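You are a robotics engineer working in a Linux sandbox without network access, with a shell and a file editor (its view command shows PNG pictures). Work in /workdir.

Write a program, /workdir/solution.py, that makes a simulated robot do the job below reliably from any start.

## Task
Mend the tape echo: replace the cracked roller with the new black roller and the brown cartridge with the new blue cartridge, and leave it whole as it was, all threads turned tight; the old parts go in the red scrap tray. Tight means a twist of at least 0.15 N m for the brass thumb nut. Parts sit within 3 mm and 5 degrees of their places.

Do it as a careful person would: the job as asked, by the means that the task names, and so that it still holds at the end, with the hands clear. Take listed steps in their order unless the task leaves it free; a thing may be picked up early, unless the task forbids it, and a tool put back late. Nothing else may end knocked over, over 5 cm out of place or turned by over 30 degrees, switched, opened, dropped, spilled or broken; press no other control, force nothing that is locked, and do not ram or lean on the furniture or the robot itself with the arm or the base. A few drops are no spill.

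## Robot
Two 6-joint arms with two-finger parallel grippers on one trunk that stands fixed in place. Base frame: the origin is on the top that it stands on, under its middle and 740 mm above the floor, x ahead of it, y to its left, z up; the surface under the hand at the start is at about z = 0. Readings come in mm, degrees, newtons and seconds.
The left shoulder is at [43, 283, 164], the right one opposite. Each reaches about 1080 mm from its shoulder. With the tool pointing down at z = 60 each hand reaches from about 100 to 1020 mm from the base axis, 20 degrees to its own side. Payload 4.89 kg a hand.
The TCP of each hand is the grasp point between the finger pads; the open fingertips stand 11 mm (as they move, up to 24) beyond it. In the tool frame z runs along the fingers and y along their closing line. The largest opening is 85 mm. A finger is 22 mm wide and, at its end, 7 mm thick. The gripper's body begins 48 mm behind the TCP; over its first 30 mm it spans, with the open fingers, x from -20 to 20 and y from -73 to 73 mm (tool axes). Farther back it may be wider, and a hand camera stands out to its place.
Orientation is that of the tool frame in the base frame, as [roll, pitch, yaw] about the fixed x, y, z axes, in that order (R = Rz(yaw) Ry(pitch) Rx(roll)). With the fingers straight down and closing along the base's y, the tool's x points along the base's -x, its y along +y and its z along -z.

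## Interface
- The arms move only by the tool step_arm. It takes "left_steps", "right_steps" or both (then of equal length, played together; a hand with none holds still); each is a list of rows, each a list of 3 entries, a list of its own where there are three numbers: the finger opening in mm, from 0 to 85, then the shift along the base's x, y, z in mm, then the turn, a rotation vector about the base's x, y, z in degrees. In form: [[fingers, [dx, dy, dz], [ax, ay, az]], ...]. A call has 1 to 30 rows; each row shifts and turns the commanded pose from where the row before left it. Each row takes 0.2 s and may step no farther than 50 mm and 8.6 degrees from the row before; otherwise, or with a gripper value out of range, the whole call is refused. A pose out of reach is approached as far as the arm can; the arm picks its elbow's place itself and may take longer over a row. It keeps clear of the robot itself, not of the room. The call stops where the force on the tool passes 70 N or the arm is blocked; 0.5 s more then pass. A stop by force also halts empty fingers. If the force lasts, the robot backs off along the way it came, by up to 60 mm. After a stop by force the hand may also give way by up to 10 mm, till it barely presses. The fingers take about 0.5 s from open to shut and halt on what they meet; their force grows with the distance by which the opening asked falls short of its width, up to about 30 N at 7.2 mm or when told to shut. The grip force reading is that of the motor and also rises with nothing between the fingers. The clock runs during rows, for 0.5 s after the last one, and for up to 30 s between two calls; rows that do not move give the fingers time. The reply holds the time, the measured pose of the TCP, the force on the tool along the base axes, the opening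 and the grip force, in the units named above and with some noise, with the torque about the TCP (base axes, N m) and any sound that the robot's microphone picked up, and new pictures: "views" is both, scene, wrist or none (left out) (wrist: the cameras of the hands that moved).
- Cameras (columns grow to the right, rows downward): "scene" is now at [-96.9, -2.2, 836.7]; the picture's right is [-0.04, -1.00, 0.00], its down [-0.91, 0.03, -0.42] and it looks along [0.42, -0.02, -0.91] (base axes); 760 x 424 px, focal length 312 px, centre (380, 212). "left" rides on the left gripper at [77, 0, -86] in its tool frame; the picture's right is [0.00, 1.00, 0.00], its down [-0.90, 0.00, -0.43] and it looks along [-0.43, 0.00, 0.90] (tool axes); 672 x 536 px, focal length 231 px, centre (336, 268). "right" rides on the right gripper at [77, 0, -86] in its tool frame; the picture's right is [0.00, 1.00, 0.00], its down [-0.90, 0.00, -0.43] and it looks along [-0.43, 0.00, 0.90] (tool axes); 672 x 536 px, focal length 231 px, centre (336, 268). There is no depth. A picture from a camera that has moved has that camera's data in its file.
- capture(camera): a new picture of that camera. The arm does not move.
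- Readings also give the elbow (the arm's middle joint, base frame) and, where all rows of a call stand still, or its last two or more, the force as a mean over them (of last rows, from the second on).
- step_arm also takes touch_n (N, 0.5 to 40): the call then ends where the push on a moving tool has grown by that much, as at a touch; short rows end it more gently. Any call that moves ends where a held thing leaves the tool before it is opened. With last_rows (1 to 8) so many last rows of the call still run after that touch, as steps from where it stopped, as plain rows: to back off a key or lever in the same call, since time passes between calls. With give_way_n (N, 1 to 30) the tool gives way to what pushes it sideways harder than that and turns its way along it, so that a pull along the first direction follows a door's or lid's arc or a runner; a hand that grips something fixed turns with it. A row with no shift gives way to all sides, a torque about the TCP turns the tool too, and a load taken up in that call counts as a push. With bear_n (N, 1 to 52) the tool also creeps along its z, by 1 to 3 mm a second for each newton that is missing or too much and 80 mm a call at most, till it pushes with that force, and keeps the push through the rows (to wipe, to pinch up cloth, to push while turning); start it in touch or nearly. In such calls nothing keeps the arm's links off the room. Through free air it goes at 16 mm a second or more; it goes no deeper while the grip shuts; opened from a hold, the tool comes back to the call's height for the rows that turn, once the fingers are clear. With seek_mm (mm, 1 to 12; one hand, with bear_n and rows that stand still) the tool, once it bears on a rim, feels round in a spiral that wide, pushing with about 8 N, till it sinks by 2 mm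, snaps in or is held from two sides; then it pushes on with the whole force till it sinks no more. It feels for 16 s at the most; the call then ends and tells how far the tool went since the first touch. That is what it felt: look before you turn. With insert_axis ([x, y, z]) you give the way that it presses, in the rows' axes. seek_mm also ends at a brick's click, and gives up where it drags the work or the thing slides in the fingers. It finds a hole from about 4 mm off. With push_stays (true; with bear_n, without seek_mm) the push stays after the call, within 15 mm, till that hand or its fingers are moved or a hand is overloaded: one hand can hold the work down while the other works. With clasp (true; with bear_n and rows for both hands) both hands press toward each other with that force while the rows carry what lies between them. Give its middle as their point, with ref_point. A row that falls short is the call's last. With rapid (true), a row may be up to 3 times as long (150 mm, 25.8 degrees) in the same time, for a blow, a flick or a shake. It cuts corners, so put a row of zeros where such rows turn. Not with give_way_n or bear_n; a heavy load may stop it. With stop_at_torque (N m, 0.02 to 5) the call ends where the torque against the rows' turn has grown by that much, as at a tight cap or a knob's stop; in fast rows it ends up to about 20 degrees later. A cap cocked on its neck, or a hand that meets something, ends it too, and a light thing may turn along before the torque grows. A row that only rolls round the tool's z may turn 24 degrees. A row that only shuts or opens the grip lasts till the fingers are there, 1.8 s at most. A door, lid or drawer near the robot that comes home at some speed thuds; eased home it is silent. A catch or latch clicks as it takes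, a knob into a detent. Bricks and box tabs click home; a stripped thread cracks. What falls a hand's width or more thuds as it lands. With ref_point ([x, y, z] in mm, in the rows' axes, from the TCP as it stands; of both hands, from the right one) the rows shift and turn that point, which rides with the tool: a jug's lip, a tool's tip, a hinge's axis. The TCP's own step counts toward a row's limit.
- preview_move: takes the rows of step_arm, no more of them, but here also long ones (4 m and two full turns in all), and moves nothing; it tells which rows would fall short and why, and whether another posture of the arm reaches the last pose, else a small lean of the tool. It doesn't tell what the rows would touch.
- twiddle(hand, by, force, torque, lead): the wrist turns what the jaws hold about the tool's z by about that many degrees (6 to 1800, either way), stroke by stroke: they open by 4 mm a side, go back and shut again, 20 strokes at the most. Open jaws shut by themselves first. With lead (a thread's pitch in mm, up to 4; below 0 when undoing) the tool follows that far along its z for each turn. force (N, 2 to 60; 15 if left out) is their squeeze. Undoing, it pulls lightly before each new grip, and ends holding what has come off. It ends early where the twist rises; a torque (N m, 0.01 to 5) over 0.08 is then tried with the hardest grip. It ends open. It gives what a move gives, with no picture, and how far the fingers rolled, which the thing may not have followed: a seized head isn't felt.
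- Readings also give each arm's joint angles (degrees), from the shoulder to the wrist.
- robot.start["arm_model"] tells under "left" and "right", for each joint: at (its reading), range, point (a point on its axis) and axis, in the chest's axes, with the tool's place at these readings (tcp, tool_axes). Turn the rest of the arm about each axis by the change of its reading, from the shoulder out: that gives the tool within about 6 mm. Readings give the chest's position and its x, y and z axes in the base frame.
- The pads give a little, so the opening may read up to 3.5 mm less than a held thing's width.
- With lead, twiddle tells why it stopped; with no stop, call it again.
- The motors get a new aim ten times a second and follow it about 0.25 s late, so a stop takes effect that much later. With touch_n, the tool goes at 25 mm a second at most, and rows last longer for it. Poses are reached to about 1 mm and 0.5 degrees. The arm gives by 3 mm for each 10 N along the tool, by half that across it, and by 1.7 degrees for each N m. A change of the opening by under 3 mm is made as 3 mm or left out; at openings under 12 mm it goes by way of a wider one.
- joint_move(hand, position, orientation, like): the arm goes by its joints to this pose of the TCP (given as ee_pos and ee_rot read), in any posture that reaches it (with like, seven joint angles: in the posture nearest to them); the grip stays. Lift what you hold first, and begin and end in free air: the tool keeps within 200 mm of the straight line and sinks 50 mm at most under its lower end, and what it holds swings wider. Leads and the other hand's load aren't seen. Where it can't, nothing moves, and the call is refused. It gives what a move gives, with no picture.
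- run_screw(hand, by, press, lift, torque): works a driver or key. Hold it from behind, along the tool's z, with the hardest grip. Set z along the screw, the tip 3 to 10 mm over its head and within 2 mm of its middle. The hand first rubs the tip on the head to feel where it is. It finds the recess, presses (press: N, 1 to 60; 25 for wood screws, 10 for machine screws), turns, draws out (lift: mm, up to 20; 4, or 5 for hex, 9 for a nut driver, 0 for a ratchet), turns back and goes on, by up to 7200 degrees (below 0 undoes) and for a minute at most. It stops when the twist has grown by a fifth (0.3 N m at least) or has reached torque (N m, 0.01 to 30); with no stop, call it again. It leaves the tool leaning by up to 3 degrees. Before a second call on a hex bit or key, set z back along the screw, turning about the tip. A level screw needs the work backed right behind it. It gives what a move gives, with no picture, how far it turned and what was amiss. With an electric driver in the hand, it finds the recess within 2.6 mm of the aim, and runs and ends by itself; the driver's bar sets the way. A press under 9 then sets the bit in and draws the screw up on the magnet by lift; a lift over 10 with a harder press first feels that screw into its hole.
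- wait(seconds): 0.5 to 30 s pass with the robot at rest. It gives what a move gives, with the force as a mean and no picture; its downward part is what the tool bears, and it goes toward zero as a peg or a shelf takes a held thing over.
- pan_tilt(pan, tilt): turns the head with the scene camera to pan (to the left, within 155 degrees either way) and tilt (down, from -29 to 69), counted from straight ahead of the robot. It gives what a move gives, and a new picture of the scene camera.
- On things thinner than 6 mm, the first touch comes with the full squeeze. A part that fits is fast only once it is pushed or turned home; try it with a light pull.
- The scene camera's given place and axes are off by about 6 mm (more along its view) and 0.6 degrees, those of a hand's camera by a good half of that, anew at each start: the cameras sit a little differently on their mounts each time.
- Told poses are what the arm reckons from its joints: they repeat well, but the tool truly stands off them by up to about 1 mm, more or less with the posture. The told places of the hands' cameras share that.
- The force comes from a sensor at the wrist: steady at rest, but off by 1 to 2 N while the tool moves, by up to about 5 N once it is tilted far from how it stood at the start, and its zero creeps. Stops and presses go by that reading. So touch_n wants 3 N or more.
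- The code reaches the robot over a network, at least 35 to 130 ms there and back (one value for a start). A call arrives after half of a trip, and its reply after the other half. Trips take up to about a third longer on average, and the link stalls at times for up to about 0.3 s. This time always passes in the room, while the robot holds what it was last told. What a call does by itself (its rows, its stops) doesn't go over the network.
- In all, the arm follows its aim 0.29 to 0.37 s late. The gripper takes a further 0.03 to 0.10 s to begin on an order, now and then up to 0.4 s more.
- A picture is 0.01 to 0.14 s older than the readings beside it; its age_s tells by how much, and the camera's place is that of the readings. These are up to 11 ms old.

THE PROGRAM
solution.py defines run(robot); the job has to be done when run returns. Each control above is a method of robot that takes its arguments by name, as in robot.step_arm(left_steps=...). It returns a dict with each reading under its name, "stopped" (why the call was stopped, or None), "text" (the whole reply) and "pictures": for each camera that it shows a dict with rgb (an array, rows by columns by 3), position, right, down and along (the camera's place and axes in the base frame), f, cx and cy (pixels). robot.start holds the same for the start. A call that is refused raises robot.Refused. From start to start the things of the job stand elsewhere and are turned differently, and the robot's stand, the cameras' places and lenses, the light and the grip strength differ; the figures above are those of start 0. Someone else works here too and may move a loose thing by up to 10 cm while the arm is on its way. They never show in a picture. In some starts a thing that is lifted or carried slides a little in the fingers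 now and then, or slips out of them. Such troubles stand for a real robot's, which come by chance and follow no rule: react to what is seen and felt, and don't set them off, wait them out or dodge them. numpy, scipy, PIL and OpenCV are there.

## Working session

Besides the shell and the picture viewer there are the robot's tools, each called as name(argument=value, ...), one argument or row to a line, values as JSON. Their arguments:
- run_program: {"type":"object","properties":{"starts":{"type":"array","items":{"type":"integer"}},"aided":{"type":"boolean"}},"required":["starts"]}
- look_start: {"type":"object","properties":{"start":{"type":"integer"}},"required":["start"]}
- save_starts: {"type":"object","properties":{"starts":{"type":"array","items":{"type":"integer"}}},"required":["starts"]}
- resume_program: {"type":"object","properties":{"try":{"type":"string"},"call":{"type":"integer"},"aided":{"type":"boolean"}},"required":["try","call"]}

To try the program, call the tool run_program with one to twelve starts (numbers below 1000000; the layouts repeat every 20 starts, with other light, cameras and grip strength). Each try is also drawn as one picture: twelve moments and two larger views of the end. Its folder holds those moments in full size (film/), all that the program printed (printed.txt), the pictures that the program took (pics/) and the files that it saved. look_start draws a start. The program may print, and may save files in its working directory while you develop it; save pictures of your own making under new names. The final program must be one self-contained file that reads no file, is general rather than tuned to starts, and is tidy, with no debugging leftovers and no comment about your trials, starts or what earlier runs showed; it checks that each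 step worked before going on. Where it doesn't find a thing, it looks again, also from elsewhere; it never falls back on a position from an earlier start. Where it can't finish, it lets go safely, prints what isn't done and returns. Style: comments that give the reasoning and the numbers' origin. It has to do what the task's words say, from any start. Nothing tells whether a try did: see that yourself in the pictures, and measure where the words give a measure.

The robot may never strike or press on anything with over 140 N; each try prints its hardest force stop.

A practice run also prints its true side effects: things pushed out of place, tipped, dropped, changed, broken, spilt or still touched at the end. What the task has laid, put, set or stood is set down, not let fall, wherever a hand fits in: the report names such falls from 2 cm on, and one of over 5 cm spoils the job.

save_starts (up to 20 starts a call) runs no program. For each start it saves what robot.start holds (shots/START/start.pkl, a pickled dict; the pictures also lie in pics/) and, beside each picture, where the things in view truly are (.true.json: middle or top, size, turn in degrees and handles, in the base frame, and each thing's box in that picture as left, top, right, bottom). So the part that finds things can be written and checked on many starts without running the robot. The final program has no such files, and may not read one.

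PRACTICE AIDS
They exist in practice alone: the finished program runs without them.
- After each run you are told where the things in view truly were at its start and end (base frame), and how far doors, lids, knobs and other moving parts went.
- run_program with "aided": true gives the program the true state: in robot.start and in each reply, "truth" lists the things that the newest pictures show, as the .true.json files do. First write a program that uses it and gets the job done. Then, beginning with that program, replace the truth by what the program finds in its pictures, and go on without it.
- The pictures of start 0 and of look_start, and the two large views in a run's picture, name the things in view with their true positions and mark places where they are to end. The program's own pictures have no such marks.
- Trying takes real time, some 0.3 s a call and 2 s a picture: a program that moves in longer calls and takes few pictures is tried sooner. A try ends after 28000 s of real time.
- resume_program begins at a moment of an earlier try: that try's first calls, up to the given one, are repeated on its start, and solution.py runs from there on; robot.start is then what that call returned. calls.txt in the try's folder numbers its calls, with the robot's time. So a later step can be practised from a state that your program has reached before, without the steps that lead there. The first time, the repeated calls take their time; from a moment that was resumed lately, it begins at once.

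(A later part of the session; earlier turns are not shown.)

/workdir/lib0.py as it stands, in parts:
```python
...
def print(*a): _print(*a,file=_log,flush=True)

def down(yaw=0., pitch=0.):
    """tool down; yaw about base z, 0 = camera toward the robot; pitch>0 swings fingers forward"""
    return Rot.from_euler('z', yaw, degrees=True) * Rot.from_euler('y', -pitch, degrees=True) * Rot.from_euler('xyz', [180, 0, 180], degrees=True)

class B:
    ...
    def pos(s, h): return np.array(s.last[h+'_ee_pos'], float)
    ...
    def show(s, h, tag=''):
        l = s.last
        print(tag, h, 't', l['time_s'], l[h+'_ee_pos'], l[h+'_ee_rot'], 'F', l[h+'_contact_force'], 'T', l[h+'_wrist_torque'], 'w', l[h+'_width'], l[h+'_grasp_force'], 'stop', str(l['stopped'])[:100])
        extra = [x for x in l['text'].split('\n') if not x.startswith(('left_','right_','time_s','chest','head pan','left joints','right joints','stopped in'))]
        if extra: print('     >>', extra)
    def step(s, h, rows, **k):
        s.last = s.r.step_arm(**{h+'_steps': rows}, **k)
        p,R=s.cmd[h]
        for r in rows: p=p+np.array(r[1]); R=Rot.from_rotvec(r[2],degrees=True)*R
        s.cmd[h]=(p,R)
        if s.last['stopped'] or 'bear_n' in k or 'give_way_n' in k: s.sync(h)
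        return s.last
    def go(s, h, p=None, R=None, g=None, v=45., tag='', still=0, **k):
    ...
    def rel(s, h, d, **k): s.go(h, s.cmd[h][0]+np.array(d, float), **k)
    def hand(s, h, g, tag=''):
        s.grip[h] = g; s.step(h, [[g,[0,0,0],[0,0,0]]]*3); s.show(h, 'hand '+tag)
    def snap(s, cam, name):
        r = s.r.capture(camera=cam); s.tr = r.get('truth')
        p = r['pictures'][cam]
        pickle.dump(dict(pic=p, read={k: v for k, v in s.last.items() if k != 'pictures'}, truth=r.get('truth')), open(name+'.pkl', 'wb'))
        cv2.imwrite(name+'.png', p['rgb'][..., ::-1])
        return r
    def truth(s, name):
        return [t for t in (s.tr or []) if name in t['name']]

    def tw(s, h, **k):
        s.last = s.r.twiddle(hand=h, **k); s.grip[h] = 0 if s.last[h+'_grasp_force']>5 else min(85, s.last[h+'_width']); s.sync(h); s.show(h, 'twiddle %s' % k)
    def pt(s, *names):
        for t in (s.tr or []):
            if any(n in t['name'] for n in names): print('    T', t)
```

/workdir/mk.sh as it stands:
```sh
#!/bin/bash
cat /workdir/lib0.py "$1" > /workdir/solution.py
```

View /workdir/v/a.png

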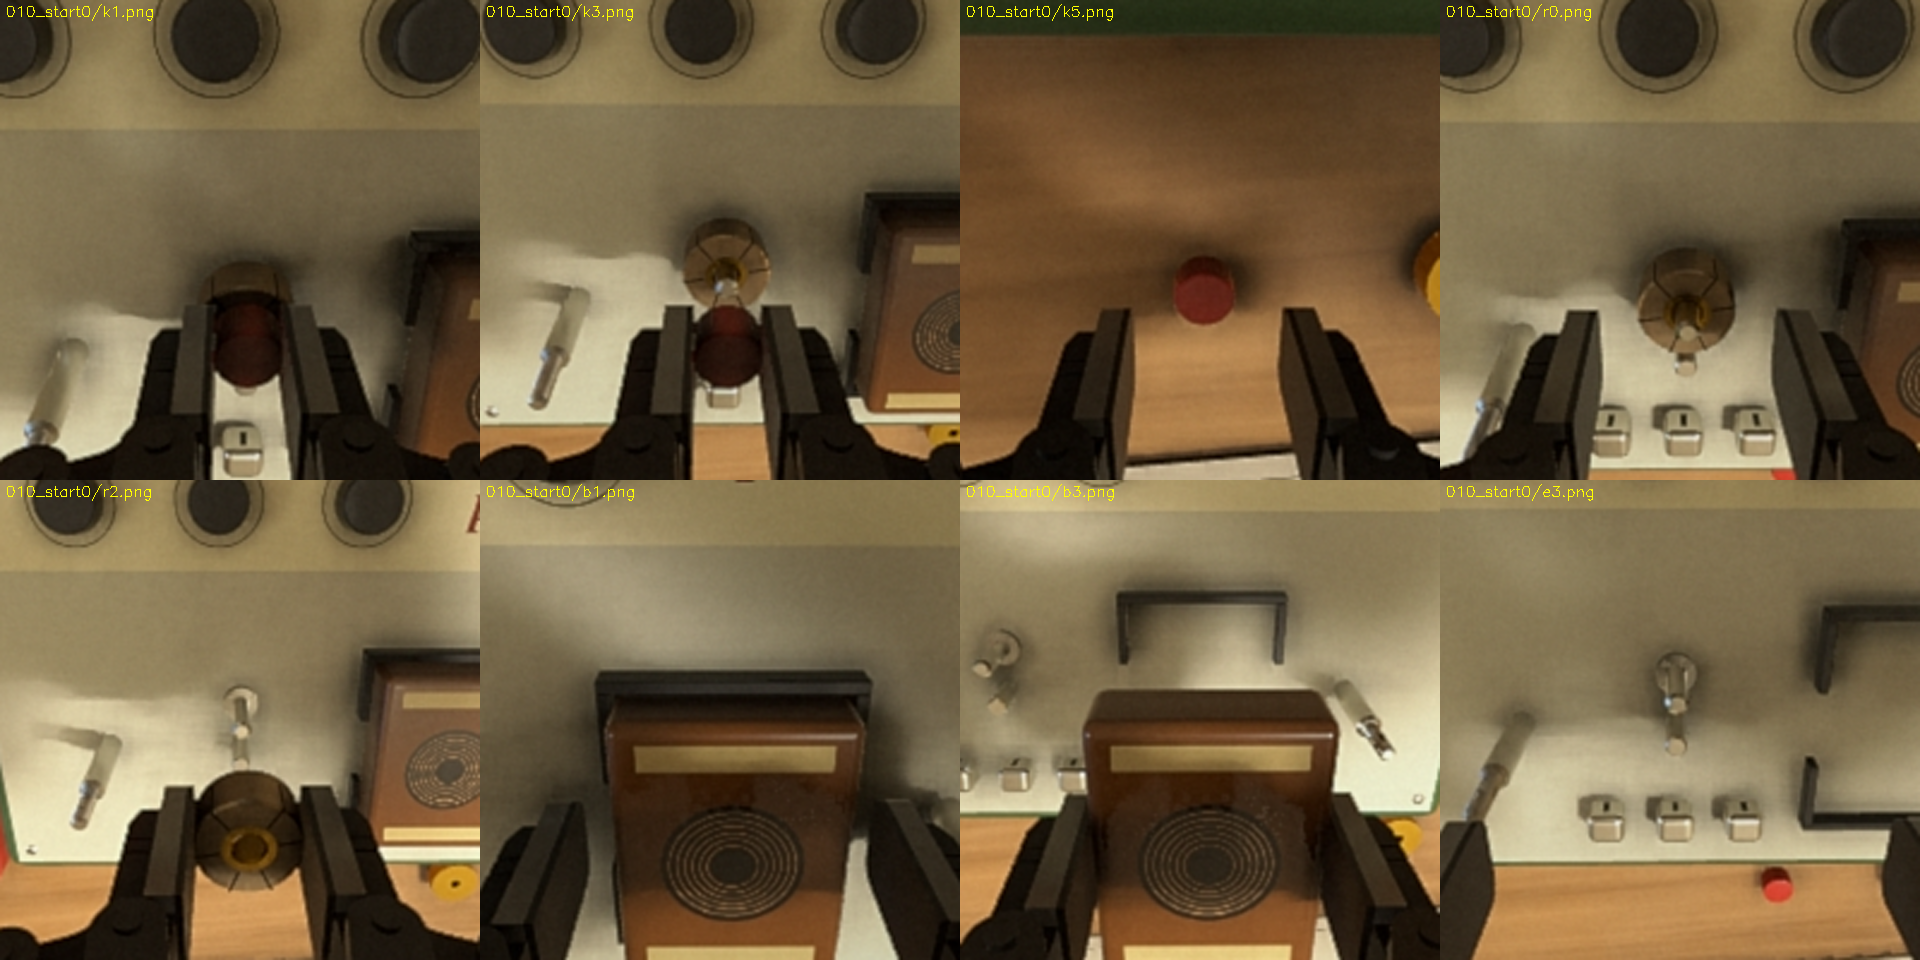

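View /workdir/v/b.png

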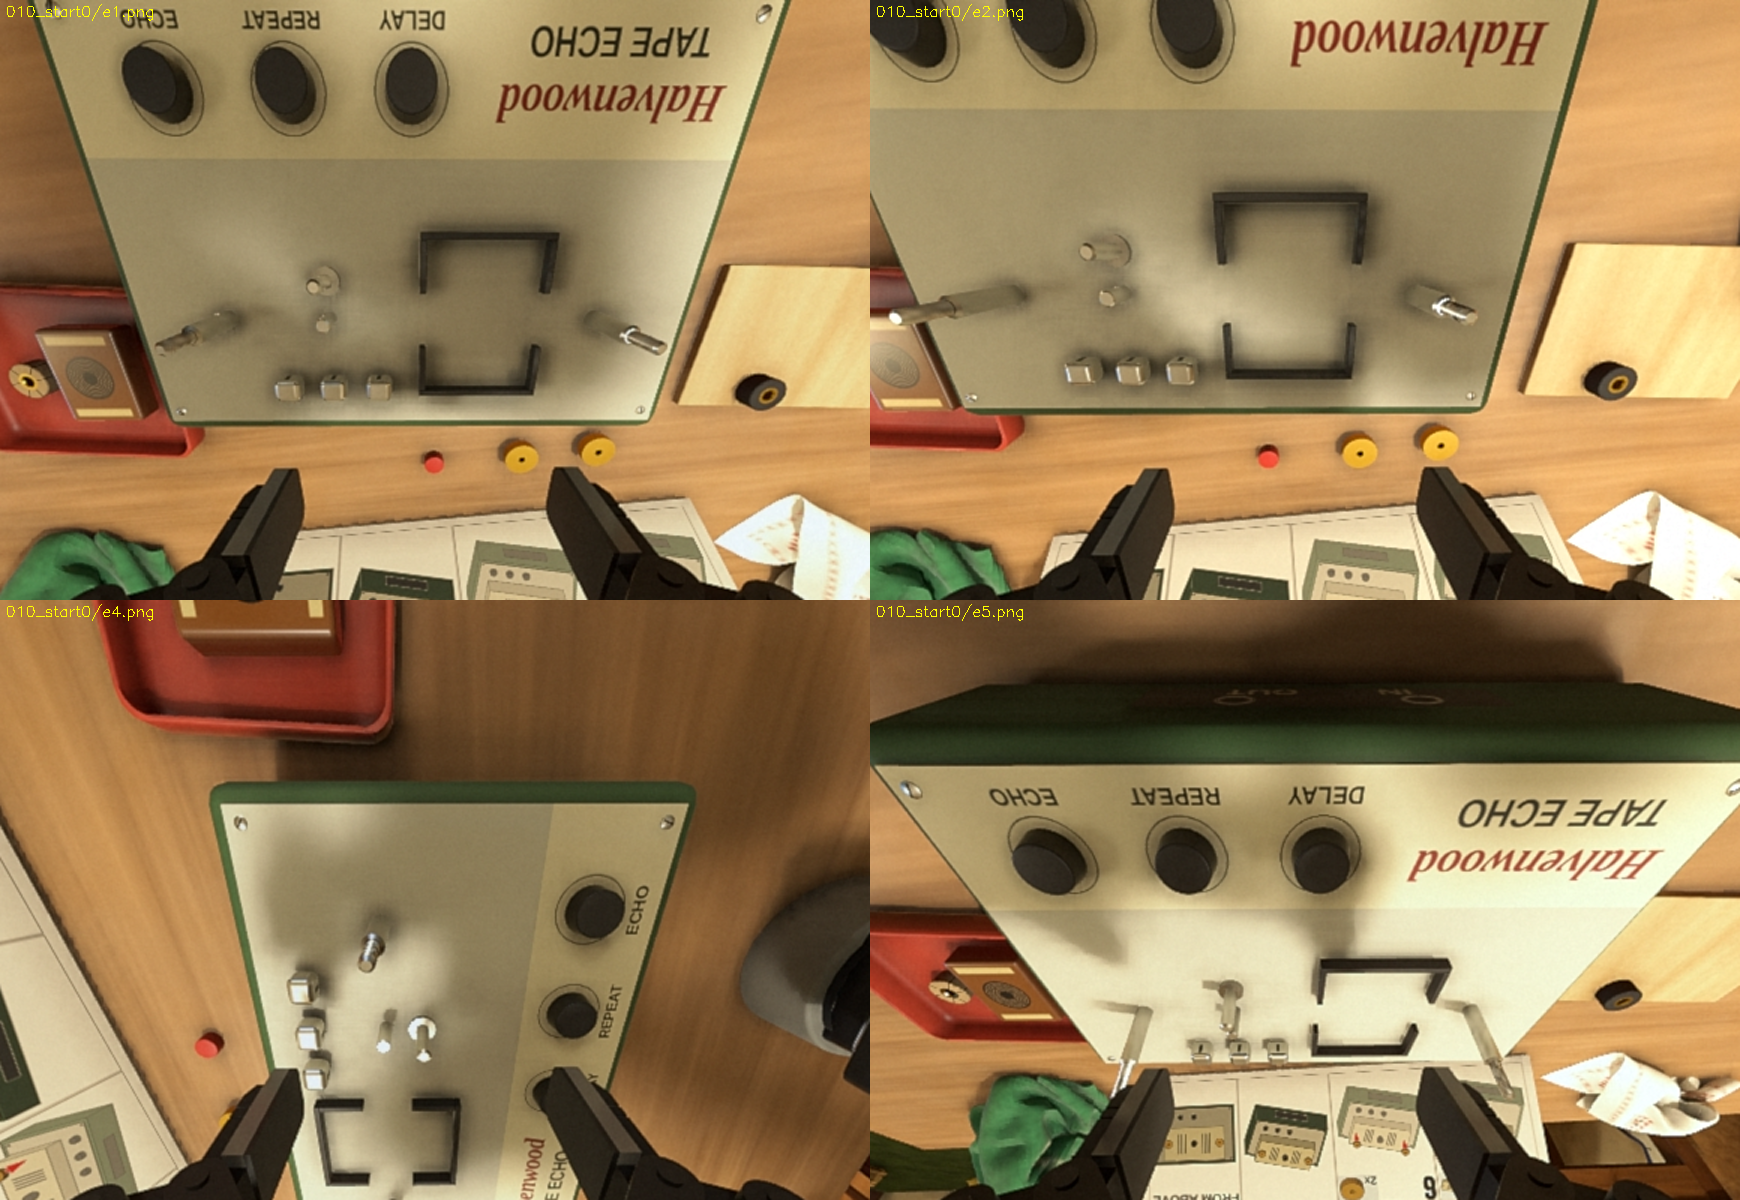

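```bash
cd /workdir; cat >> lib0.py <<'EOF'
    def play(s,h,amp=2.5,tag=''):
        p0=s.cmd[h][0].copy()
        for ax in (np.array([.9945,-.1045,0]),np.array([.1045,.9945,0])):
            o=[]
            for sg in (1,-1):
                d=p0+sg*amp*ax-s.cmd[h][0]
                s.step(h,[[s.grip[h],(d/4).tolist(),[0,0,0]]]*4+[[s.grip[h],[0,0,0],[0,0,0]]]*2)
                o.append((round(float((s.pos(h)-p0)@ax),2), round(float(np.array(s.last[h+'_contact_force'])@ax),1)))
            print('   play',tag,o)
        s.go(h,p0,v=1,still=1)
EOF
cat > e8.py <<'EOF'

def run(robot):
    b = B(robot)
    L='left'
    b.go(L,[300,354,180],down(16),g=70); b.go(L,[300,354,80]); b.snap(L,'n0'); b.go(L,[300,354,32],v=10,touch_n=5); b.hand(L,0); b.snap(L,'n1'); b.pt('blue')
    b.rel(L,[0,0,30],v=10); b.snap(L,'n2'); b.pt('blue')
    b.go(L,[300,300,150],down(0)); b.go(L,[440,230,150]); b.go(L,[440,230,45]); b.go(L,[440,230,15],v=2,touch_n=4); b.hand(L,66); b.snap(L,'n3'); b.pt('blue')
    t=b.truth('blue')[0]; c=t['centre']
    b.go(L,[c[0],c[1],29],down(t['yaw']+90),still=1); b.hand(L,0)
    b.go(L,[c[0],c[1],180]); b.go(L,[289,47,180],down(-6)); b.go(L,[289,47,130],still=1); b.snap(L,'n4'); b.pt('blue')
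    b.go(L,[289,47,111],v=2,touch_n=5); b.play(L,3,'cart'); b.go(L,[289,47,105],v=2,touch_n=5); b.hand(L,60); b.rel(L,[0,0,40]); b.snap(L,'n5'); b.pt('blue')
    b.go(L,[289,47,180]); b.go(L,[379,260,180],down(0),g=40); b.go(L,[379,260,70]); b.snap(L,'n6'); b.go(L,[379,260,34],v=10,still=1); b.hand(L,0); b.snap(L,'n7')
    b.go(L,[379,260,180]); b.go(L,[265,-21,180],down(-6)); b.go(L,[265,-21,140],still=1); b.snap(L,'n8'); b.pt('black')
    b.go(L,[267.5,-21,140],still=1); b.go(L,[267.5,-21,112],v=2,touch_n=4)
    if b.last['stopped']:
        b.step(L,[[0,[0,0,0],[0,0,0]]]*3,bear_n=6,seek_mm=4); b.show(L,'seek')
    b.snap(L,'n9'); b.pt('black','echo')
    b.rel(L,[0,0,2],still=1); b.play(L,2.5,'roller'); b.rel(L,[0,0,-8],v=2,touch_n=4);  b.hand(L,38); b.rel(L,[0,0,40]); b.snap(L,'n10'); b.pt('black','green tape')
    b.go(L,[265,-21,180]); b.go(L,[420,19,180],g=32); b.go(L,[420,19,26],v=20,still=1); b.hand(L,0); b.go(L,[420,19,180]); b.go(L,[265,-21,180]); b.go(L,[265,-21,140],still=1); b.snap(L,'n11'); b.pt('cap')
    b.go(L,[265,-19,140],still=1); b.go(L,[265,-19,120],v=2,touch_n=4); b.snap(L,'n12'); b.pt('cap')
    b.step(L,[[0,[0,0,0],[0,0,0]]]*3,bear_n=8,seek_mm=4); b.show(L,'seek'); b.snap(L,'n13'); b.pt('cap','green tape')
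    for i in range(8):
        b.rel(L,[0,0,-1],still=2)
    b.snap(L,'n14'); b.pt('cap','green tape')
    b.go(L,b.pos(L),still=1); b.hand(L,32); b.go(L,[265,-21,180]); b.snap(L,'n15'); b.pt('cap','green tape','black')
EOF
./mk.sh e8.py
cat > lg.sh <<'EOF'
#!/bin/bash
R=${1:-$(ls -d /workdir/runs/* | tail -1)}; echo $R; cat $R/log.txt | grep -v -e shirt -e napkin -e ^left_ -e ^right_ -e ^chest -e leaflet | sed "s/ left t / /; s/ stop None//; s/ T \[[^]]*\]//; s/(left hand): the force.*//; s/'size': \[[^]]*\], //; s/'name': //; s/'centre': //; s/\.0\b//g"; tail -1 $R/calls.txt; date
EOF
chmod +x lg.sh
```

```text
(no output)
```

resume_program(
  try="010_start0",
  call=184,
  aided=true,
)

```text
start 0: the program ran to its end; ended at 740 s after 81 calls; force stops 0; side effects: none; picture: runs/011_start0/film.png
truly, at the start (base frame, mm): green tape echo middle [259.0, 18.0, 65.0], turned -96.0 degrees; new black roller middle [379.0, 260.0, 15.0], turned -101.0 degrees; blue cartridge middle [300.0, 354.0, 17.0], turned -74.0 degrees; cream head cover middle [287.0, 15.0, 107.0], turned -96.0 degrees; brass thumb nut middle [296.0, 99.0, 122.0], turned -96.0 degrees; brass thumb nut middle [277.0, -70.0, 122.0], turned -96.0 degrees; scrap tray top [314.0, -225.0, 4.0], turned -99.0 degrees; tape echo leaflet middle [580.0, 30.0, 133.0], turned -90.0 degrees; green t-shirt middle [566.0, -347.0, 34.0], its own corners (two of the hem, then the upper outer ends) [[497.0, -347.0, 2.0], [554.0, -347.0, 1.0], [594.0, -441.0, 1.0], [507.0, -265.0, 5.0]], the middle of its top edge [657.0, -353.0, 2.0], 21% lying open; red scrap tray middle [314.0, -225.0, 13.0], turned -99.0 degrees; napkin middle [582.0, 412.0, 18.0], its own corners [[606.0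, 521.0, 1.0], [562.0, 439.0, 2.0], [546.0, 280.0, 1.0], [634.0, 389.0, 1.0]], 26% lying open; spares board middle [347.0, 288.0, 4.0], turned -97.0 degrees
truly, at the end (base frame, mm): green tape echo middle [258.0, 18.0, 65.0], turned -96.0 degrees; new black roller middle [265.0, -22.0, 90.0], turned -108.0 degrees; blue cartridge middle [289.0, 47.0, 90.0], turned -96.0 degrees; cream head cover middle [331.0, 519.0, 27.0], turned -91.0 degrees; red roller cap middle [265.0, -21.0, 102.0], turned -96.0 degrees; brass thumb nut middle [420.0, 150.0, 7.0], turned -112.0 degrees; brass thumb nut middle [421.0, 89.0, 7.0], turned -112.0 degrees; cracked roller middle [314.0, -257.0, 11.0], turned -96.0 degrees; brown cartridge middle [314.0, -206.0, 14.0], turned -96.0 degrees; scrap tray top [314.0, -225.0, 4.0], turned -99.0 degrees; red scrap tray middle [314.0, -225.0, 13.0], turned -99.0 degrees; green t-shirt middle [566.0, -347.0, 34.0], its own corners (two of the hem, then the upper outer ends) [[497.0, -347.0, 2.0], [554.0, -347.0, 1.0], [594.0, -441.0, 1.0], [507.0, -265.0, 5.0]], the middle of its top edge [657.0, -353.0, 2.0], 21% lying open; tape echo leaflet middle [580.0, 30.0, 133.0], turned -90.0 degrees; spares board middle [347.0, 288.0, 4.0], turned -97.0 degrees
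```

```bash
cd /workdir; ./lg.sh | grep -v '^go .*w [0-9.]* 0\.*[0-9]*$'
```

```text
/workdir/runs/011_start0
hand  637.8 [299.9, 353.8, 32.2] [-180, -0.1, -163.7] F [1.1, -1.5, 0.1] w 50.8 30.5
    T {'blue cartridge', [300, 354, 17], 'yaw': -74, 'tilt': 11, 'foot_top_z': [0, 35]}
go  639.2 [300.1, 353.5, 61.6] [-180, -0.1, -163.7] F [0.8, -1.3, -0.9] w 50.8 30.6
    T {'blue cartridge', [300, 353, 47], 'yaw': -74, 'tilt': 11, 'foot_top_z': [29, 64]}
go  640.7 [299.7, 299.3, 149.6] [-179.9, 0, -179.8] F [1.2, -1.4, -0.9] w 50.8 29.7
go  642.1 [440.4, 229, 149.3] [-179.9, 0, -179.8] F [0.7, -1, -0.6] w 50.8 29.6
go  643.4 [439.7, 229, 44.4] [-179.9, 0.1, -179.8] F [1.2, -1.6, 0] w 50.8 29.6
go  645.7 [440.2, 229, 31.7] [-179.9, 0, -179.8] F [0.9, -0.9, 0] w 50.8 30.3 stop stopped in row 8 
hand  647.6 [440.2, 229, 31.7] [-179.9, 0, -179.8] F [0.8, -1, 0.1] w 66.4 0.1
    T {'blue cartridge', [441, 228, 10], 'yaw': -89, 'tilt': 0, 'foot_top_z': [0, 20]}
hand  650.4 [441.2, 228, 29.4] [-179.9, 0, -179.3] F [0.8, -1.1, 0.4] w 50 29.9
go  651.9 [440.6, 228.1, 180.4] [-179.9, 0, -179.2] F [1.5, -1.4, -0.7] w 50 29.8
go  653.8 [288.6, 47.8, 180.5] [180, -0.1, 174.1] F [1.3, -0.9, -0.6] w 50 29.6
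go  655.1 [289, 47.3, 130.5] [180, -0.1, 174.1] F [1.2, -1.3, 0] w 50 29.7
    T {'blue cartridge', [289, 47, 111], 'yaw': -96, 'tilt': 0, 'foot_top_z': [101, 121]}
go  657.9 [289.3, 47.3, 111.7] [180, -0.1, 174.1] F [1.3, -0.9, -0.1] w 50 29.3
   play cart [(1.38, -1.8), (-0.11, 9.7)]
   play cart [(1.13, -11.2), (-0.6, 4.4)]
go  667 [289.2, 47, 112] [180, 0.2, 174] F [3.9, -2.6, -0.6] w 50 29.5
go  668.3 [289.2, 46.9, 109.6] [179.9, 0, 174] F [1.1, -0.9, 0.3] w 50 29.6 stop stopped in row 3 
hand  669.8 [288.2, 47.9, 109.5] [179.9, 0, 174] F [1.1, -1.2, 0] w 60 0
    T {'blue cartridge', [289, 47, 90], 'yaw': -96, 'tilt': 0, 'foot_top_z': [80, 100]}
hand  678.5 [378.3, 260.4, 33.8] [180, 0.1, 179.9] F [1.2, -0.5, 0.9] w 24.4 29.8
go  680.2 [378.3, 260.5, 180.3] [180, 0.1, 179.9] F [1, -1, -0.1] w 24.4 30
go  682.3 [264, -20.1, 179.5] [179.8, 0.3, 173.8] F [1, -0.6, 0] w 24.4 29.7
go  683.4 [263.8, -20.3, 139.6] [-179.9, 0, 173.9] F [0.8, -1, 0.7] w 24.4 30.2
    T {'new black roller', [264, -21, 121], 'yaw': -107, 'tilt': 0, 'foot_top_z': [114, 127]}
go  684.6 [267.1, -20.1, 139.8] [-179.9, 0, 173.9] F [0.4, -0.9, -0.2] w 24.4 29.6
go  686.7 [267, -20.3, 130] [-179.9, 0, 173.9] F [0.9, -1.2, 1.1] w 24.4 30.2 stop stopped in row 7 
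seek 693.4 [265.1, -20.7, 108.8] [-179.7, 0.1, 173.9] F [0.7, -1, 0.8] w 24.4 30 stop stopped in row 3 (left hand): it sank and bears again, or is held from two sides; the commanded pose
     >> ['the left tool went since the first touch: [-1.8, -0.3, -21.2]']
    T {'green tape echo', [258, 18, 65], 'yaw': -96, 'tilt': 0, 'foot_top_z': [0, 130]}
    T {'new black roller', [266, -21, 90], 'yaw': -107, 'tilt': 0, 'foot_top_z': [83, 96]}
go  694.6 [265, -20.8, 110.5] [-179.7, 0.1, 173.9] F [1.1, -1.2, -0.1] w 24.4 29.9
   play roller [(0.01, -5.4), (-1.31, 3.9)]
   play roller [(0.63, -8.9), (-0.32, 4.5)]
go  703.7 [264.9, -21.2, 111.2] [-179.8, 0.1, 173.9] F [0.6, -0.7, -0.4] w 24.4 30
go  705 [264.7, -21.1, 108.8] [-179.7, 0.1, 173.9] F [0.5, -1.2, 0.7] w 24.4 29.4 stop stopped in row 3 
hand  706.5 [264.7, -21.1, 108.7] [-179.7, 0.1, 173.9] F [0.8, -1, 0.5] w 38.4 0.1
    T {'green tape echo', [258, 18, 65], 'yaw': -96, 'tilt': 0, 'foot_top_z': [0, 130]}
    T {'new black roller', [265, -22, 90], 'yaw': -108, 'tilt': 0, 'foot_top_z': [83, 96]}
hand  714.1 [420.9, 19.3, 26.5] [-179.7, 0.1, 173.9] F [0.9, -0.9, 0.5] w 16 29.8
go  715.6 [420.4, 19.7, 180.8] [-179.7, 0.1, 173.9] F [0.8, -0.7, -0.5] w 16 29.6
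go  717.2 [265, -20.4, 180.5] [-179.7, 0.1, 173.9] F [0.9, -0.9, 0.3] w 16 29.2
go  718.3 [265.6, -20.7, 139.9] [-179.7, 0.1, 173.9] F [0.9, -1.4, 0.3] w 16 29.7
    T {'red roller cap', [265, -21, 119], 'yaw': -96, 'tilt': 0, 'foot_top_z': [114, 125]}
go  719.6 [265.8, -18.7, 140.3] [-179.7, 0.1, 173.9] F [0.7, -0.8, 0.3] w 16 29.6
go  721.8 [265.9, -19.3, 129.9] [-179.7, 0.1, 173.9] F [1.1, -1.7, 0.7] w 16 29.8 stop stopped in row 8 
    T {'red roller cap', [265, -20, 109], 'yaw': -96, 'tilt': 0, 'foot_top_z': [103, 114]}
seek 725.3 [266.3, -20.5, 124.3] [-179.4, 0.2, 173.9] F [0.4, -1, 1.7] w 16 29.7 stop stopped in row 3 (left hand): it sank and bears again, or is held from two sides; the commanded pose
     >> ['the left tool went since the first touch: [0.3, -0.7, -5.1]']
    T {'green tape echo', [258, 18, 65], 'yaw': -96, 'tilt': 0, 'foot_top_z': [0, 130]}
    T {'red roller cap', [266, -21, 103], 'yaw': -96, 'tilt': 0, 'foot_top_z': [98, 109]}
go  726.7 [266.3, -20.6, 124.2] [-179.3, 0.2, 173.9] F [0.2, -0.8, 3.1] w 16 29.8
go  728 [266.3, -20.7, 124.2] [-179.3, 0.2, 173.9] F [-0.1, 0.2, 5.8] w 16 29.4
go  729.3 [266.2, -20.8, 124.1] [-179.3, 0.2, 173.9] F [-0.9, 0.7, 8.7] w 16 30.1
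go  730.6 [266.2, -20.9, 124.1] [-179.3, 0.2, 173.9] F [-1, 1.1, 10.8] w 16 29.9
go  732 [266.2, -20.9, 124] [-179.3, 0.2, 173.9] F [-1.4, 2.2, 13.4] w 16 30
go  733.2 [266.2, -20.9, 123.9] [-179.3, 0.2, 173.9] F [-1.8, 2.6, 15.8] w 16 29.8
go  734.5 [265.9, -20.5, 122.9] [-179.4, 0.2, 173.9] F [-2.5, 3.6, 16.9] w 16 29.8
     >> ['heard: snap']
go  735.9 [265.8, -20.5, 122.8] [-179.3, 0.2, 173.9] F [-2.7, 3.2, 18.2] w 16 29.3
    T {'green tape echo', [258, 18, 65], 'yaw': -96, 'tilt': 0, 'foot_top_z': [0, 130]}
    T {'red roller cap', [265, -21, 102], 'yaw': -96, 'tilt': 0, 'foot_top_z': [97, 108]}
go  737.1 [265.8, -20.5, 122.7] [-179.3, 0.2, 173.9] F [0.9, -1, 0.8] w 16 29.5
hand  738.6 [265.8, -20.5, 122.7] [-179.3, 0.2, 173.9] F [0.8, -1, 0.3] w 32 0.1
    T {'green tape echo', [258, 18, 65], 'yaw': -96, 'tilt': 0, 'foot_top_z': [0, 130]}
    T {'new black roller', [265, -22, 90], 'yaw': -108, 'tilt': 0, 'foot_top_z': [83, 96]}
    T {'red roller cap', [265, -21, 102], 'yaw': -96, 'tilt': 0, 'foot_top_z': [97, 108]}
265 739.8 s capture
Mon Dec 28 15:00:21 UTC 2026
```

```bash
cd /workdir; cat >> lib0.py <<'EOF'
    def roll(s,h,deg,dz=0,step=20,**k):
        n=int(np.ceil(abs(deg)/step)); 
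        s.step(h,[[s.grip[h],[0,0,dz/n],[0,0,deg/n]]]*n,**k); s.show(h,'roll %s'%deg); print('     j6',s.last[h+'_joint angles'][-1], s.last.get(h+" joints allow a turn about the tool's z of"))
EOF
cat > e9.py <<'EOF'

def run(robot):
    b = B(robot)
    L='left'
    b.go(L,[265,-21,215],down(-6),g=45); b.go(L,[331,519,215],down(-1)); b.go(L,[331,519,110]); b.snap(L,'c0'); b.go(L,[331,519,62],v=20,still=1); b.hand(L,0); b.snap(L,'c1')
    b.go(L,[331,519,215],v=25); b.go(L,[400,400,215],v=25); b.go(L,[286,15,215],down(-6),v=25,still=1); b.snap(L,'c2'); b.pt('cover')
    t=b.truth('cover')[0]; c=np.array(t['centre']); e=np.array([286.3,15,0])-c; e[2]=0
    b.go(L,b.cmd[L][0]+e,down(-6+(-96-t['yaw'])),still=1)
    b.rel(L,[0,0,-30],v=4,touch_n=5); b.snap(L,'c3'); b.pt('cover')
    b.rel(L,[0,0,-20],v=4,touch_n=5); b.snap(L,'c4'); b.pt('cover')
    b.rel(L,[0,0,-17],v=2,touch_n=5); b.snap(L,'c5'); b.pt('cover')
    b.play(L,3,'cover')
    b.rel(L,[0,0,-15],v=2,touch_n=5); b.pt('cover'); b.hand(L,40); b.rel(L,[0,0,40]); b.snap(L,'c6'); b.pt('cover','green tape')
    b.go(L,[420,150,190],down(0)); b.go(L,[420,150,26.5],v=20,still=1); b.hand(L,0); b.snap(L,'u0'); b.go(L,[420,150,180]); b.go(L,[295,99,180],down(-6)); b.go(L,[297,99,162],still=1); b.snap(L,'u1'); b.pt('nut')
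    b.go(L,[297,99,150],v=2,touch_n=4)
    b.step(L,[[0,[0,0,0],[0,0,0]]]*3,bear_n=6,seek_mm=4); b.show(L,'seek'); b.snap(L,'u2'); b.pt('nut')
    b.roll(L,-120,-.3); b.hand(L,36); b.roll(L,240); b.snap(L,'u3'); b.pt('nut')
    for i in range(9):
        b.hand(L,0); b.roll(L,-240,-.6,stop_at_torque=0.1); st=b.last['stopped']; b.snap(L,'u4%d'%i); b.pt('nut','green tape')
        if st: break
        b.hand(L,36); b.roll(L,240)
    b.last=robot.wait(seconds=0.5); b.show(L,'wait')
    b.hand(L,36); b.go(L,None,down(-6))
    b.tw(L,by=360,force=30,torque=0.25,lead=0.8); print(b.last['text']); b.snap(L,'u5'); b.pt('nut','green tape')
EOF
./mk.sh e9.py; sed -i 's/s\/ T \\\[\[^\]\]\*\\\]\/\/; //' lg.sh; cat lg.sh
```

```text
#!/bin/bash
R=${1:-$(ls -d /workdir/runs/* | tail -1)}; echo $R; cat $R/log.txt | grep -v -e shirt -e napkin -e ^left_ -e ^right_ -e ^chest -e leaflet | sed "s/ left t / /; s/ stop None//; s/(left hand): the force.*//; s/'size': \[[^]]*\], //; s/'name': //; s/'centre': //; s/\.0\b//g"; tail -1 $R/calls.txt; date
```

resume_program(
  try="011_start0",
  call=264,
  aided=true,
)

```text
start 0: the program ran to its end; ended at 863 s after 92 calls; force stops 0; side effects: none; picture: runs/012_start0/film.png
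truly, at the start (base frame, mm): green tape echo middle [259.0, 18.0, 65.0], turned -96.0 degrees; new black roller middle [379.0, 260.0, 15.0], turned -101.0 degrees; blue cartridge middle [300.0, 354.0, 17.0], turned -74.0 degrees; cream head cover middle [287.0, 15.0, 107.0], turned -96.0 degrees; brass thumb nut middle [296.0, 99.0, 122.0], turned -96.0 degrees; brass thumb nut middle [277.0, -70.0, 122.0], turned -96.0 degrees; scrap tray top [314.0, -225.0, 4.0], turned -99.0 degrees; tape echo leaflet middle [580.0, 30.0, 133.0], turned -90.0 degrees; green t-shirt middle [566.0, -347.0, 34.0], its own corners (two of the hem, then the upper outer ends) [[497.0, -347.0, 2.0], [554.0, -347.0, 1.0], [594.0, -441.0, 1.0], [507.0, -265.0, 5.0]], the middle of its top edge [657.0, -353.0, 2.0], 21% lying open; red scrap tray middle [314.0, -225.0, 13.0], turned -99.0 degrees; napkin middle [582.0, 412.0, 18.0], its own corners [[606.0, 521.0, 1.0], [562.0, 439.0, 2.0], [546.0, 280.0, 1.0], [634.0, 389.0, 1.0]], 26% lying open; spares board middle [347.0, 288.0, 4.0], turned -97.0 degrees
truly, at the end (base frame, mm): green tape echo middle [258.0, 18.0, 65.0], turned -96.0 degrees; new black roller middle [265.0, -22.0, 90.0], turned -108.0 degrees; blue cartridge middle [289.0, 47.0, 90.0], turned -96.0 degrees; cream head cover middle [253.0, 486.0, 27.0], turned -92.0 degrees; red roller cap middle [265.0, -21.0, 102.0], turned -109.0 degrees; brass thumb nut middle [420.0, 150.0, 7.0], turned -112.0 degrees; brass thumb nut middle [421.0, 89.0, 7.0], turned -112.0 degrees; cracked roller middle [314.0, -257.0, 11.0], turned -96.0 degrees; brown cartridge middle [314.0, -206.0, 14.0], turned -96.0 degrees; scrap tray top [314.0, -225.0, 4.0], turned -99.0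 degrees; red scrap tray middle [314.0, -225.0, 13.0], turned -99.0 degrees; green t-shirt middle [566.0, -347.0, 34.0], its own corners (two of the hem, then the upper outer ends) [[497.0, -347.0, 2.0], [554.0, -347.0, 1.0], [594.0, -441.0, 1.0], [507.0, -265.0, 5.0]], the middle of its top edge [657.0, -353.0, 2.0], 21% lying open
```

```bash
cd /workdir; ./lg.sh | grep -v -e '^go .*w [0-9.]* 0\.*[0-9]*$' -e '421, 89' -e '^hand.*w 36'
```

```text
/workdir/runs/012_start0
hand  748.3 [331.8, 517.8, 61.8] [180, -0.3, 178.9] F [1.1, -0.9, 0.4] T [0.18, 0.16, 0.01] w 0 24.1
go  750.6 [331.2, 517.9, 215.6] [180, -0.3, 178.9] F [0.8, -0.7, -0.7] T [0.14, 0.15, -0.01] w 0 24.5
go  752.5 [400.6, 398.5, 214.3] [179.9, -0.4, 178.9] F [0.7, -0.7, 0.2] T [0.14, 0.12, 0.01] w 0 24.3
go  756.8 [286.5, 15.1, 214.9] [-179.8, 0, 173.9] F [1.3, -0.6, 0.2] T [0.13, 0.21, 0.01] w 0 24.4
    T {'cream head cover', [253, 486, 27], 'yaw': -92, 'tilt': 0, 'foot_top_z': [0, 54]}
go  759.6 [313.8, -374.2, 215.1] [179.7, -0.1, 170.7] F [1.2, -0.9, 0.1] T [0.16, 0.18, 0.01] w 0 24.9
     >> ['left hand out of reach, approached as far as the arm can: row 10 (row 10: the arm would meet the other arm; short by 39 mm and 0 degrees)']
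go  760.5 [314.2, -374.1, 214.3] [179.8, -0.1, 170.8] F [1.1, -0.7, 0.4] T [0.12, 0.15, 0.03] w 0 23.8
     >> ['left hand out of reach, approached as far as the arm can: row 1 (row 1: the arm would meet the other arm; short by 3 mm and 0 degrees)']
    T {'cream head cover', [253, 486, 27], 'yaw': -92, 'tilt': 0, 'foot_top_z': [0, 54]}
go  761.5 [314.1, -374.1, 214.1] [179.8, -0.1, 170.8] F [0.9, -0.6, 0.2] T [0.11, 0.13, 0.04] w 0 24.1
     >> ['left hand out of reach, approached as far as the arm can: row 1 (row 1: the arm would meet the other arm; short by 4 mm and 0 degrees)']
    T {'cream head cover', [253, 486, 27], 'yaw': -92, 'tilt': 0, 'foot_top_z': [0, 54]}
go  764.2 [314.1, -374.1, 214.1] [179.8, -0.1, 170.8] F [1.1, -0.7, 0.2] T [0.13, 0.16, 0.02] w 0 24.6
    T {'cream head cover', [253, 486, 27], 'yaw': -92, 'tilt': 0, 'foot_top_z': [0, 54]}
   play cover [(-13.73, 1.3), (-20.35, 1.4)]
   play cover [(84.13, -1), (78.23, -1.2)]
go  773.4 [310.5, -373.3, 215] [179.8, -0.1, 170.8] F [1.2, -1.1, -0.2] T [0.19, 0.18, 0] w 0 23.9
go  775.8 [310.3, -373.2, 199.1] [179.8, -0.1, 170.8] F [0.8, -0.9, 0.3] T [0.17, 0.11, 0.04] w 0 24.4
    T {'cream head cover', [253, 486, 27], 'yaw': -92, 'tilt': 0, 'foot_top_z': [0, 54]}
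hand  777.3 [310.4, -373.2, 199.1] [179.8, -0.1, 170.7] F [0.8, -1.2, 0.3] T [0.2, 0.14, 0.04] w 40 0
     >> ['left hand out of reach, approached as far as the arm can: row 1 (row 1: the arm would meet the other arm; short by 9 mm and 0 degrees)']
    T {'green tape echo', [258, 18, 65], 'yaw': -96, 'tilt': 0, 'foot_top_z': [0, 130]}
    T {'cream head cover', [253, 486, 27], 'yaw': -92, 'tilt': 0, 'foot_top_z': [0, 54]}
     >> ['left hand out of reach, approached as far as the arm can: row 1 (row 1: the arm would meet the other arm; short by 40 mm and 1 degrees)']
hand  783.6 [311.2, -369.4, 67.2] [-179.9, -0.1, 170.7] F [0.9, -0.9, 0.4] T [0.17, 0.14, 0.02] w 0 23.8
go  785.4 [311, -369.2, 220] [-179.8, -0.1, 170.7] F [0.9, -0.7, -0.5] T [0.16, 0.13, 0.01] w 0 23.7
go  787 [185.9, -420.2, 220.2] [-180, 0, 164.9] F [1.3, -0.8, 0.2] T [0.15, 0.2, 0.03] w 0 23.7
go  788.1 [188.3, -420.5, 202.6] [-179.9, 0, 164.9] F [0.8, -0.7, 0.2] T [0.15, 0.14, 0.02] w 0 24.5
    T {'brass thumb nut', [420, 150, 7], 'yaw': -112, 'tilt': 0, 'foot_top_z': [0, 13]}
go  790.1 [188, -420.3, 190.6] [-179.9, 0, 164.9] F [0.9, -0.9, 0.4] T [0.16, 0.14, 0.04] w 0 24.1
seek 802.8 [188, -420.6, 169.9] [-179.9, 0, 164.9] F [1.1, -1.1, 0.2] T [0.22, 0.2, 0] w 0 24.1
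     >> ["left hand out of reach, approached as far as the arm can: row 3 (row 3: the arm would meet the robot's body; short by 0 mm and 0 degrees)"]
    T {'brass thumb nut', [420, 150, 7], 'yaw': -112, 'tilt': 0, 'foot_top_z': [0, 13]}
roll -120 804.5 [187.7, -420.5, 168.8] [-179.8, 0, 103.2] F [0.8, -1.2, 0.4] T [0.22, 0.13, 0.01] w 0 24
     >> ['left hand out of reach, approached as far as the arm can: row 4 (row 4: the arm would meet the other arm; short by 0 mm and 19 degrees)']
     j6 -4.6 [0, -50]
hand  806 [190.9, -420.3, 168.3] [-179.6, -0.1, 103.3] F [7.2, -0.9, -0.8] T [0.17, 0.28, 0.03] w 34.8 0.1
     >> ['the right upper arm leant on something, up to 9 N']
roll 240 807.9 [187.9, -419.9, 168.6] [-179.9, -0.1, -159.5] F [1.1, -0.9, -0.2] T [0.19, 0.17, 0.03] w 36 0.1 stop stopped in row 7 (left hand): the arm was blocked (arm near the other arm); the commanded pose is no
     >> ['left hand out of reach, approached as far as the arm can: row 7 (row 7: the arm would meet the other arm; short by 0 mm and 4 degrees)', 'the right upper arm leant on something, up to 7 N', 'stops so far: 1']
     j6 92.7 [10, -20]
    T {'brass thumb nut', [420, 150, 7], 'yaw': -112, 'tilt': 0, 'foot_top_z': [0, 13]}
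hand  809.5 [188, -419.9, 168.7] [-179.9, -0.1, -159.5] F [0.8, -1, -0.1] T [0.2, 0.13, 0.03] w 0 24
     >> ['stops so far: 1']
roll -240 810.4 [188, -419.9, 168.8] [-179.9, -0.1, -171.5] F [0.8, -1.1, 0.1] T [0.2, 0.12, 0.01] w 0 24
     >> ['left hand out of reach, approached as far as the arm can: row 1 (row 1: the arm would meet the other arm; short by 0 mm and 8 degrees)', 'stops so far: 1']
     j6 80.7 [0, -40]
    T {'green tape echo', [258, 18, 65], 'yaw': -96, 'tilt': 0, 'foot_top_z': [0, 130]}
    T {'brass thumb nut', [420, 150, 7], 'yaw': -112, 'tilt': 0, 'foot_top_z': [0, 13]}
     >> ['stops so far: 1']
roll 240 813.1 [187.9, -419.9, 168.6] [-179.9, -0.1, -138.3] F [0.7, -1.2, -0.5] T [0.23, 0.11, 0.03] w 36 0.1
     >> ['left hand out of reach, approached as far as the arm can: row 2 (row 2: the arm would meet the other arm; short by 0 mm and 7 degrees)', 'stops so far: 1']
     j6 113.9 [30, 0]
hand  814.6 [187.9, -419.9, 168.5] [-179.9, -0.1, -138.4] F [0.8, -1.1, 0.2] T [0.21, 0.13, 0.04] w 0 23.9
     >> ['stops so far: 1']
roll -240 815.7 [187.9, -419.9, 168.4] [-179.9, -0.1, -171.5] F [0.8, -0.9, -0.3] T [0.16, 0.14, 0.04] w 0 23.9
     >> ['left hand out of reach, approached as far as the arm can: row 2 (row 2: the arm would meet the other arm; short by 0 mm and 7 degrees)', 'stops so far: 1']
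     j6 80.8 [0, -40]
    T {'green tape echo', [258, 18, 65], 'yaw': -96, 'tilt': 0, 'foot_top_z': [0, 130]}
    T {'brass thumb nut', [420, 150, 7], 'yaw': -112, 'tilt': 0, 'foot_top_z': [0, 13]}
     >> ['stops so far: 1']
roll 240 818.5 [187.8, -419.9, 168.7] [-179.9, -0.1, -138.4] F [1, -1, -0.3] T [0.2, 0.17, 0.01] w 36 0
     >> ['left hand out of reach, approached as far as the arm can: row 2 (row 2: the arm would meet the other arm; short by 0 mm and 7 degrees)', 'stops so far: 1']
     j6 113.8 [30, 0]
hand  820 [187.8, -419.9, 168.3] [-179.9, -0.1, -138.4] F [0.8, -0.7, 0.1] T [0.14, 0.14, 0.02] w 0 24
     >> ['stops so far: 1']
roll -240 821.2 [187.8, -420.1, 169.2] [-179.9, -0.1, -171.6] F [1, -1, -0.1] T [0.19, 0.17, 0] w 0 24.3
     >> ['left hand out of reach, approached as far as the arm can: row 2 (row 2: the arm would meet the other arm; short by 0 mm and 7 degrees)', 'stops so far: 1']
     j6 80.7 [0, -40]
    T {'green tape echo', [258, 18, 65], 'yaw': -96, 'tilt': 0, 'foot_top_z': [0, 130]}
    T {'brass thumb nut', [420, 150, 7], 'yaw': -112, 'tilt': 0, 'foot_top_z': [0, 13]}
     >> ['stops so far: 1']
roll 240 824.1 [187.6, -419.9, 168.5] [180, -0.1, -138.3] F [0.7, -0.9, -0.1] T [0.18, 0.12, 0.02] w 36 0.1
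     >> ['left hand out of reach, approached as far as the arm can: row 2 (row 2: the arm would meet the other arm; short by 0 mm and 7 degrees)', 'stops so far: 1']
     j6 114 [30, 0]
hand  825.6 [187.6, -419.9, 168.5] [180, -0.1, -138.3] F [1, -0.8, 0] T [0.16, 0.16, 0.02] w 0 24.8
     >> ['stops so far: 1']
roll -240 826.7 [188.7, -420, 168.5] [-179.9, -0.1, -171.8] F [0.4, -0.7, -0.1] T [0.14, 0.08, -0.01] w 0 24.2
     >> ['left hand out of reach, approached as far as the arm can: row 2 (row 2: the arm would meet the other arm; short by 0 mm and 7 degrees)', 'stops so far: 1']
     j6 80.4 [0, -40]
    T {'green tape echo', [258, 18, 65], 'yaw': -96, 'tilt': 0, 'foot_top_z': [0, 130]}
    T {'brass thumb nut', [420, 150, 7], 'yaw': -112, 'tilt': 0, 'foot_top_z': [0, 13]}
     >> ['stops so far: 1']
roll 240 829.6 [188, -419.9, 168.4] [-180, -0.1, -138.3] F [0.7, -0.9, 0.2] T [0.2, 0.13, 0] w 36 0.2
     >> ['left hand out of reach, approached as far as the arm can: row 2 (row 2: the arm would meet the other arm; short by 0 mm and 7 degrees)', 'stops so far: 1']
     j6 114 [30, 0]
hand  831.3 [188.1, -420, 168.6] [-179.9, -0.1, -138.3] F [1, -1.1, 0.1] T [0.2, 0.17, 0.01] w 0 23.5
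     >> ['stops so far: 1']
roll -240 832.4 [188, -420, 168.5] [-179.9, -0.1, -171.4] F [0.8, -0.8, -0.3] T [0.16, 0.14, 0.04] w 0 24.1
     >> ['left hand out of reach, approached as far as the arm can: row 2 (row 2: the arm would meet the other arm; short by 0 mm and 7 degrees)', 'stops so far: 1']
     j6 80.8 [0, -40]
    T {'green tape echo', [258, 18, 65], 'yaw': -96, 'tilt': 0, 'foot_top_z': [0, 130]}
    T {'brass thumb nut', [420, 150, 7], 'yaw': -112, 'tilt': 0, 'foot_top_z': [0, 13]}
     >> ['stops so far: 1']
roll 240 835.1 [188, -420, 168.4] [-179.9, -0.1, -138.3] F [0.8, -0.9, -0.1] T [0.17, 0.14, 0.01] w 36 0
     >> ['left hand out of reach, approached as far as the arm can: row 2 (row 2: the arm would meet the other arm; short by 0 mm and 7 degrees)', 'stops so far: 1']
     j6 113.9 [30, 0]
hand  836.7 [188.1, -420, 169.2] [-179.9, -0.1, -138.4] F [0.8, -0.8, -0.3] T [0.16, 0.13, 0] w 0 24.1
     >> ['stops so far: 1']
roll -240 837.8 [188.1, -420, 169.2] [-179.9, -0.1, -171.5] F [0.9, -0.9, -0.4] T [0.18, 0.15, 0.01] w 0 24.1
     >> ['left hand out of reach, approached as far as the arm can: row 2 (row 2: the arm would meet the other arm; short by 0 mm and 7 degrees)', 'stops so far: 1']
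     j6 80.7 [0, -40]
    T {'green tape echo', [258, 18, 65], 'yaw': -96, 'tilt': 0, 'foot_top_z': [0, 130]}
    T {'brass thumb nut', [420, 150, 7], 'yaw': -112, 'tilt': 0, 'foot_top_z': [0, 13]}
     >> ['stops so far: 1']
roll 240 840.5 [188, -420, 169.1] [-180, -0.1, -138.2] F [0.8, -0.8, -0.1] T [0.17, 0.14, 0.01] w 36 0
     >> ['left hand out of reach, approached as far as the arm can: row 2 (row 2: the arm would meet the other arm; short by 0 mm and 7 degrees)', 'stops so far: 1']
     j6 114 [30, 0]
hand  842 [188, -420, 169] [-180, -0.1, -138.3] F [0.7, -0.9, -0.1] T [0.17, 0.14, 0] w 0 24.6
     >> ['stops so far: 1']
roll -240 843.1 [187.9, -420, 169] [-179.9, -0.1, -171.7] F [0.6, -1.1, -0.4] T [0.19, 0.13, 0.03] w 0 23.8
     >> ['left hand out of reach, approached as far as the arm can: row 2 (row 2: the arm would meet the other arm; short by 0 mm and 7 degrees)', 'stops so far: 1']
     j6 80.5 [0, -40]
    T {'green tape echo', [258, 18, 65], 'yaw': -96, 'tilt': 0, 'foot_top_z': [0, 130]}
    T {'brass thumb nut', [420, 150, 7], 'yaw': -112, 'tilt': 0, 'foot_top_z': [0, 13]}
     >> ['stops so far: 1']
roll 240 845.9 [187.8, -420, 168.9] [-180, -0.1, -138.2] F [0.7, -0.8, -0.1] T [0.17, 0.13, 0.03] w 36 0.1
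     >> ['left hand out of reach, approached as far as the arm can: row 2 (row 2: the arm would meet the other arm; short by 0 mm and 7 degrees)', 'stops so far: 1']
     j6 114.1 [30, 0]
hand  847.4 [187.8, -420, 168.8] [-180, -0.1, -138.3] F [0.7, -0.9, 0] T [0.18, 0.12, 0.04] w 0 24.3
     >> ['stops so far: 1']
roll -240 848.5 [187.8, -420, 168.9] [-179.9, -0.1, -171.6] F [0.9, -1.1, -0.1] T [0.19, 0.14, 0.03] w 0 24.3
     >> ['left hand out of reach, approached as far as the arm can: row 2 (row 2: the arm would meet the other arm; short by 0 mm and 7 degrees)', 'stops so far: 1']
     j6 80.6 [0, -40]
    T {'green tape echo', [258, 18, 65], 'yaw': -96, 'tilt': 0, 'foot_top_z': [0, 130]}
    T {'brass thumb nut', [420, 150, 7], 'yaw': -112, 'tilt': 0, 'foot_top_z': [0, 13]}
     >> ['stops so far: 1']
roll 240 851.2 [187.6, -420, 168.5] [-180, -0.1, -138.4] F [1.1, -0.4, 0] T [0.11, 0.2, 0.04] w 36 0
     >> ['left hand out of reach, approached as far as the arm can: row 2 (row 2: the arm would meet the other arm; short by 0 mm and 7 degrees)', 'stops so far: 1']
     j6 113.9 [30, 0]
hand  852.7 [187.5, -420, 168.5] [180, -0.1, -138.5] F [1.4, -0.8, -0.2] T [0.17, 0.22, 0.03] w 0 24.2
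     >> ['stops so far: 1']
roll -240 853.9 [188.6, -420.1, 168.7] [180, -0.1, -171.6] F [1.4, -0.6, -0.3] T [0.12, 0.23, 0.03] w 0 23.8
     >> ['left hand out of reach, approached as far as the arm can: row 2 (row 2: the arm would meet the other arm; short by 0 mm and 7 degrees)', 'stops so far: 1']
     j6 80.6 [0, -40]
    T {'green tape echo', [258, 18, 65], 'yaw': -96, 'tilt': 0, 'foot_top_z': [0, 130]}
    T {'brass thumb nut', [420, 150, 7], 'yaw': -112, 'tilt': 0, 'foot_top_z': [0, 13]}
     >> ['stops so far: 1']
roll 240 856.6 [188.5, -420, 168.5] [180, -0.1, -138.4] F [1.2, -0.9, -0.2] T [0.17, 0.2, 0.01] w 36 0
     >> ['left hand out of reach, approached as far as the arm can: row 2 (row 2: the arm would meet the other arm; short by 0 mm and 7 degrees)', 'stops so far: 1']
     j6 113.8 [30, 0]
wait 857.7 [188.5, -420, 168.5] [-180, -0.1, -138.5] F [1, -0.4, -0.2] T [0.1, 0.17, 0.01] w 36 0.1
     >> ['stops so far: 1']
     >> ['stops so far: 1']
     >> ['stops so far: 1']
twiddle {'by': 360, 'force': 30, 'torque': 0.25, 'lead': 0.8} 863 [188.4, -420.1, 168.4] [-180, -0.1, -165] F [0.7, -0.7, 0.4] T [0.14, 0.13, 0.02] w 0 24.4 stop the jaws are shut, and hold nothing
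     >> ['stops so far: 1', 'fingers rolled: 0', 'strokes: 0', 'stopped: the jaws are shut, and hold nothing']
time_s: 863
head pan, tilt: [-2.1, 65]
stops so far: 1
fingers rolled: 0
strokes: 0
stopped: the jaws are shut, and hold nothing
    T {'green tape echo', [258, 18, 65], 'yaw': -96, 'tilt': 0, 'foot_top_z': [0, 130]}
    T {'brass thumb nut', [420, 150, 7], 'yaw': -112, 'tilt': 0, 'foot_top_z': [0, 13]}
356 863.1 s capture
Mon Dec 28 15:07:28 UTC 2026
```

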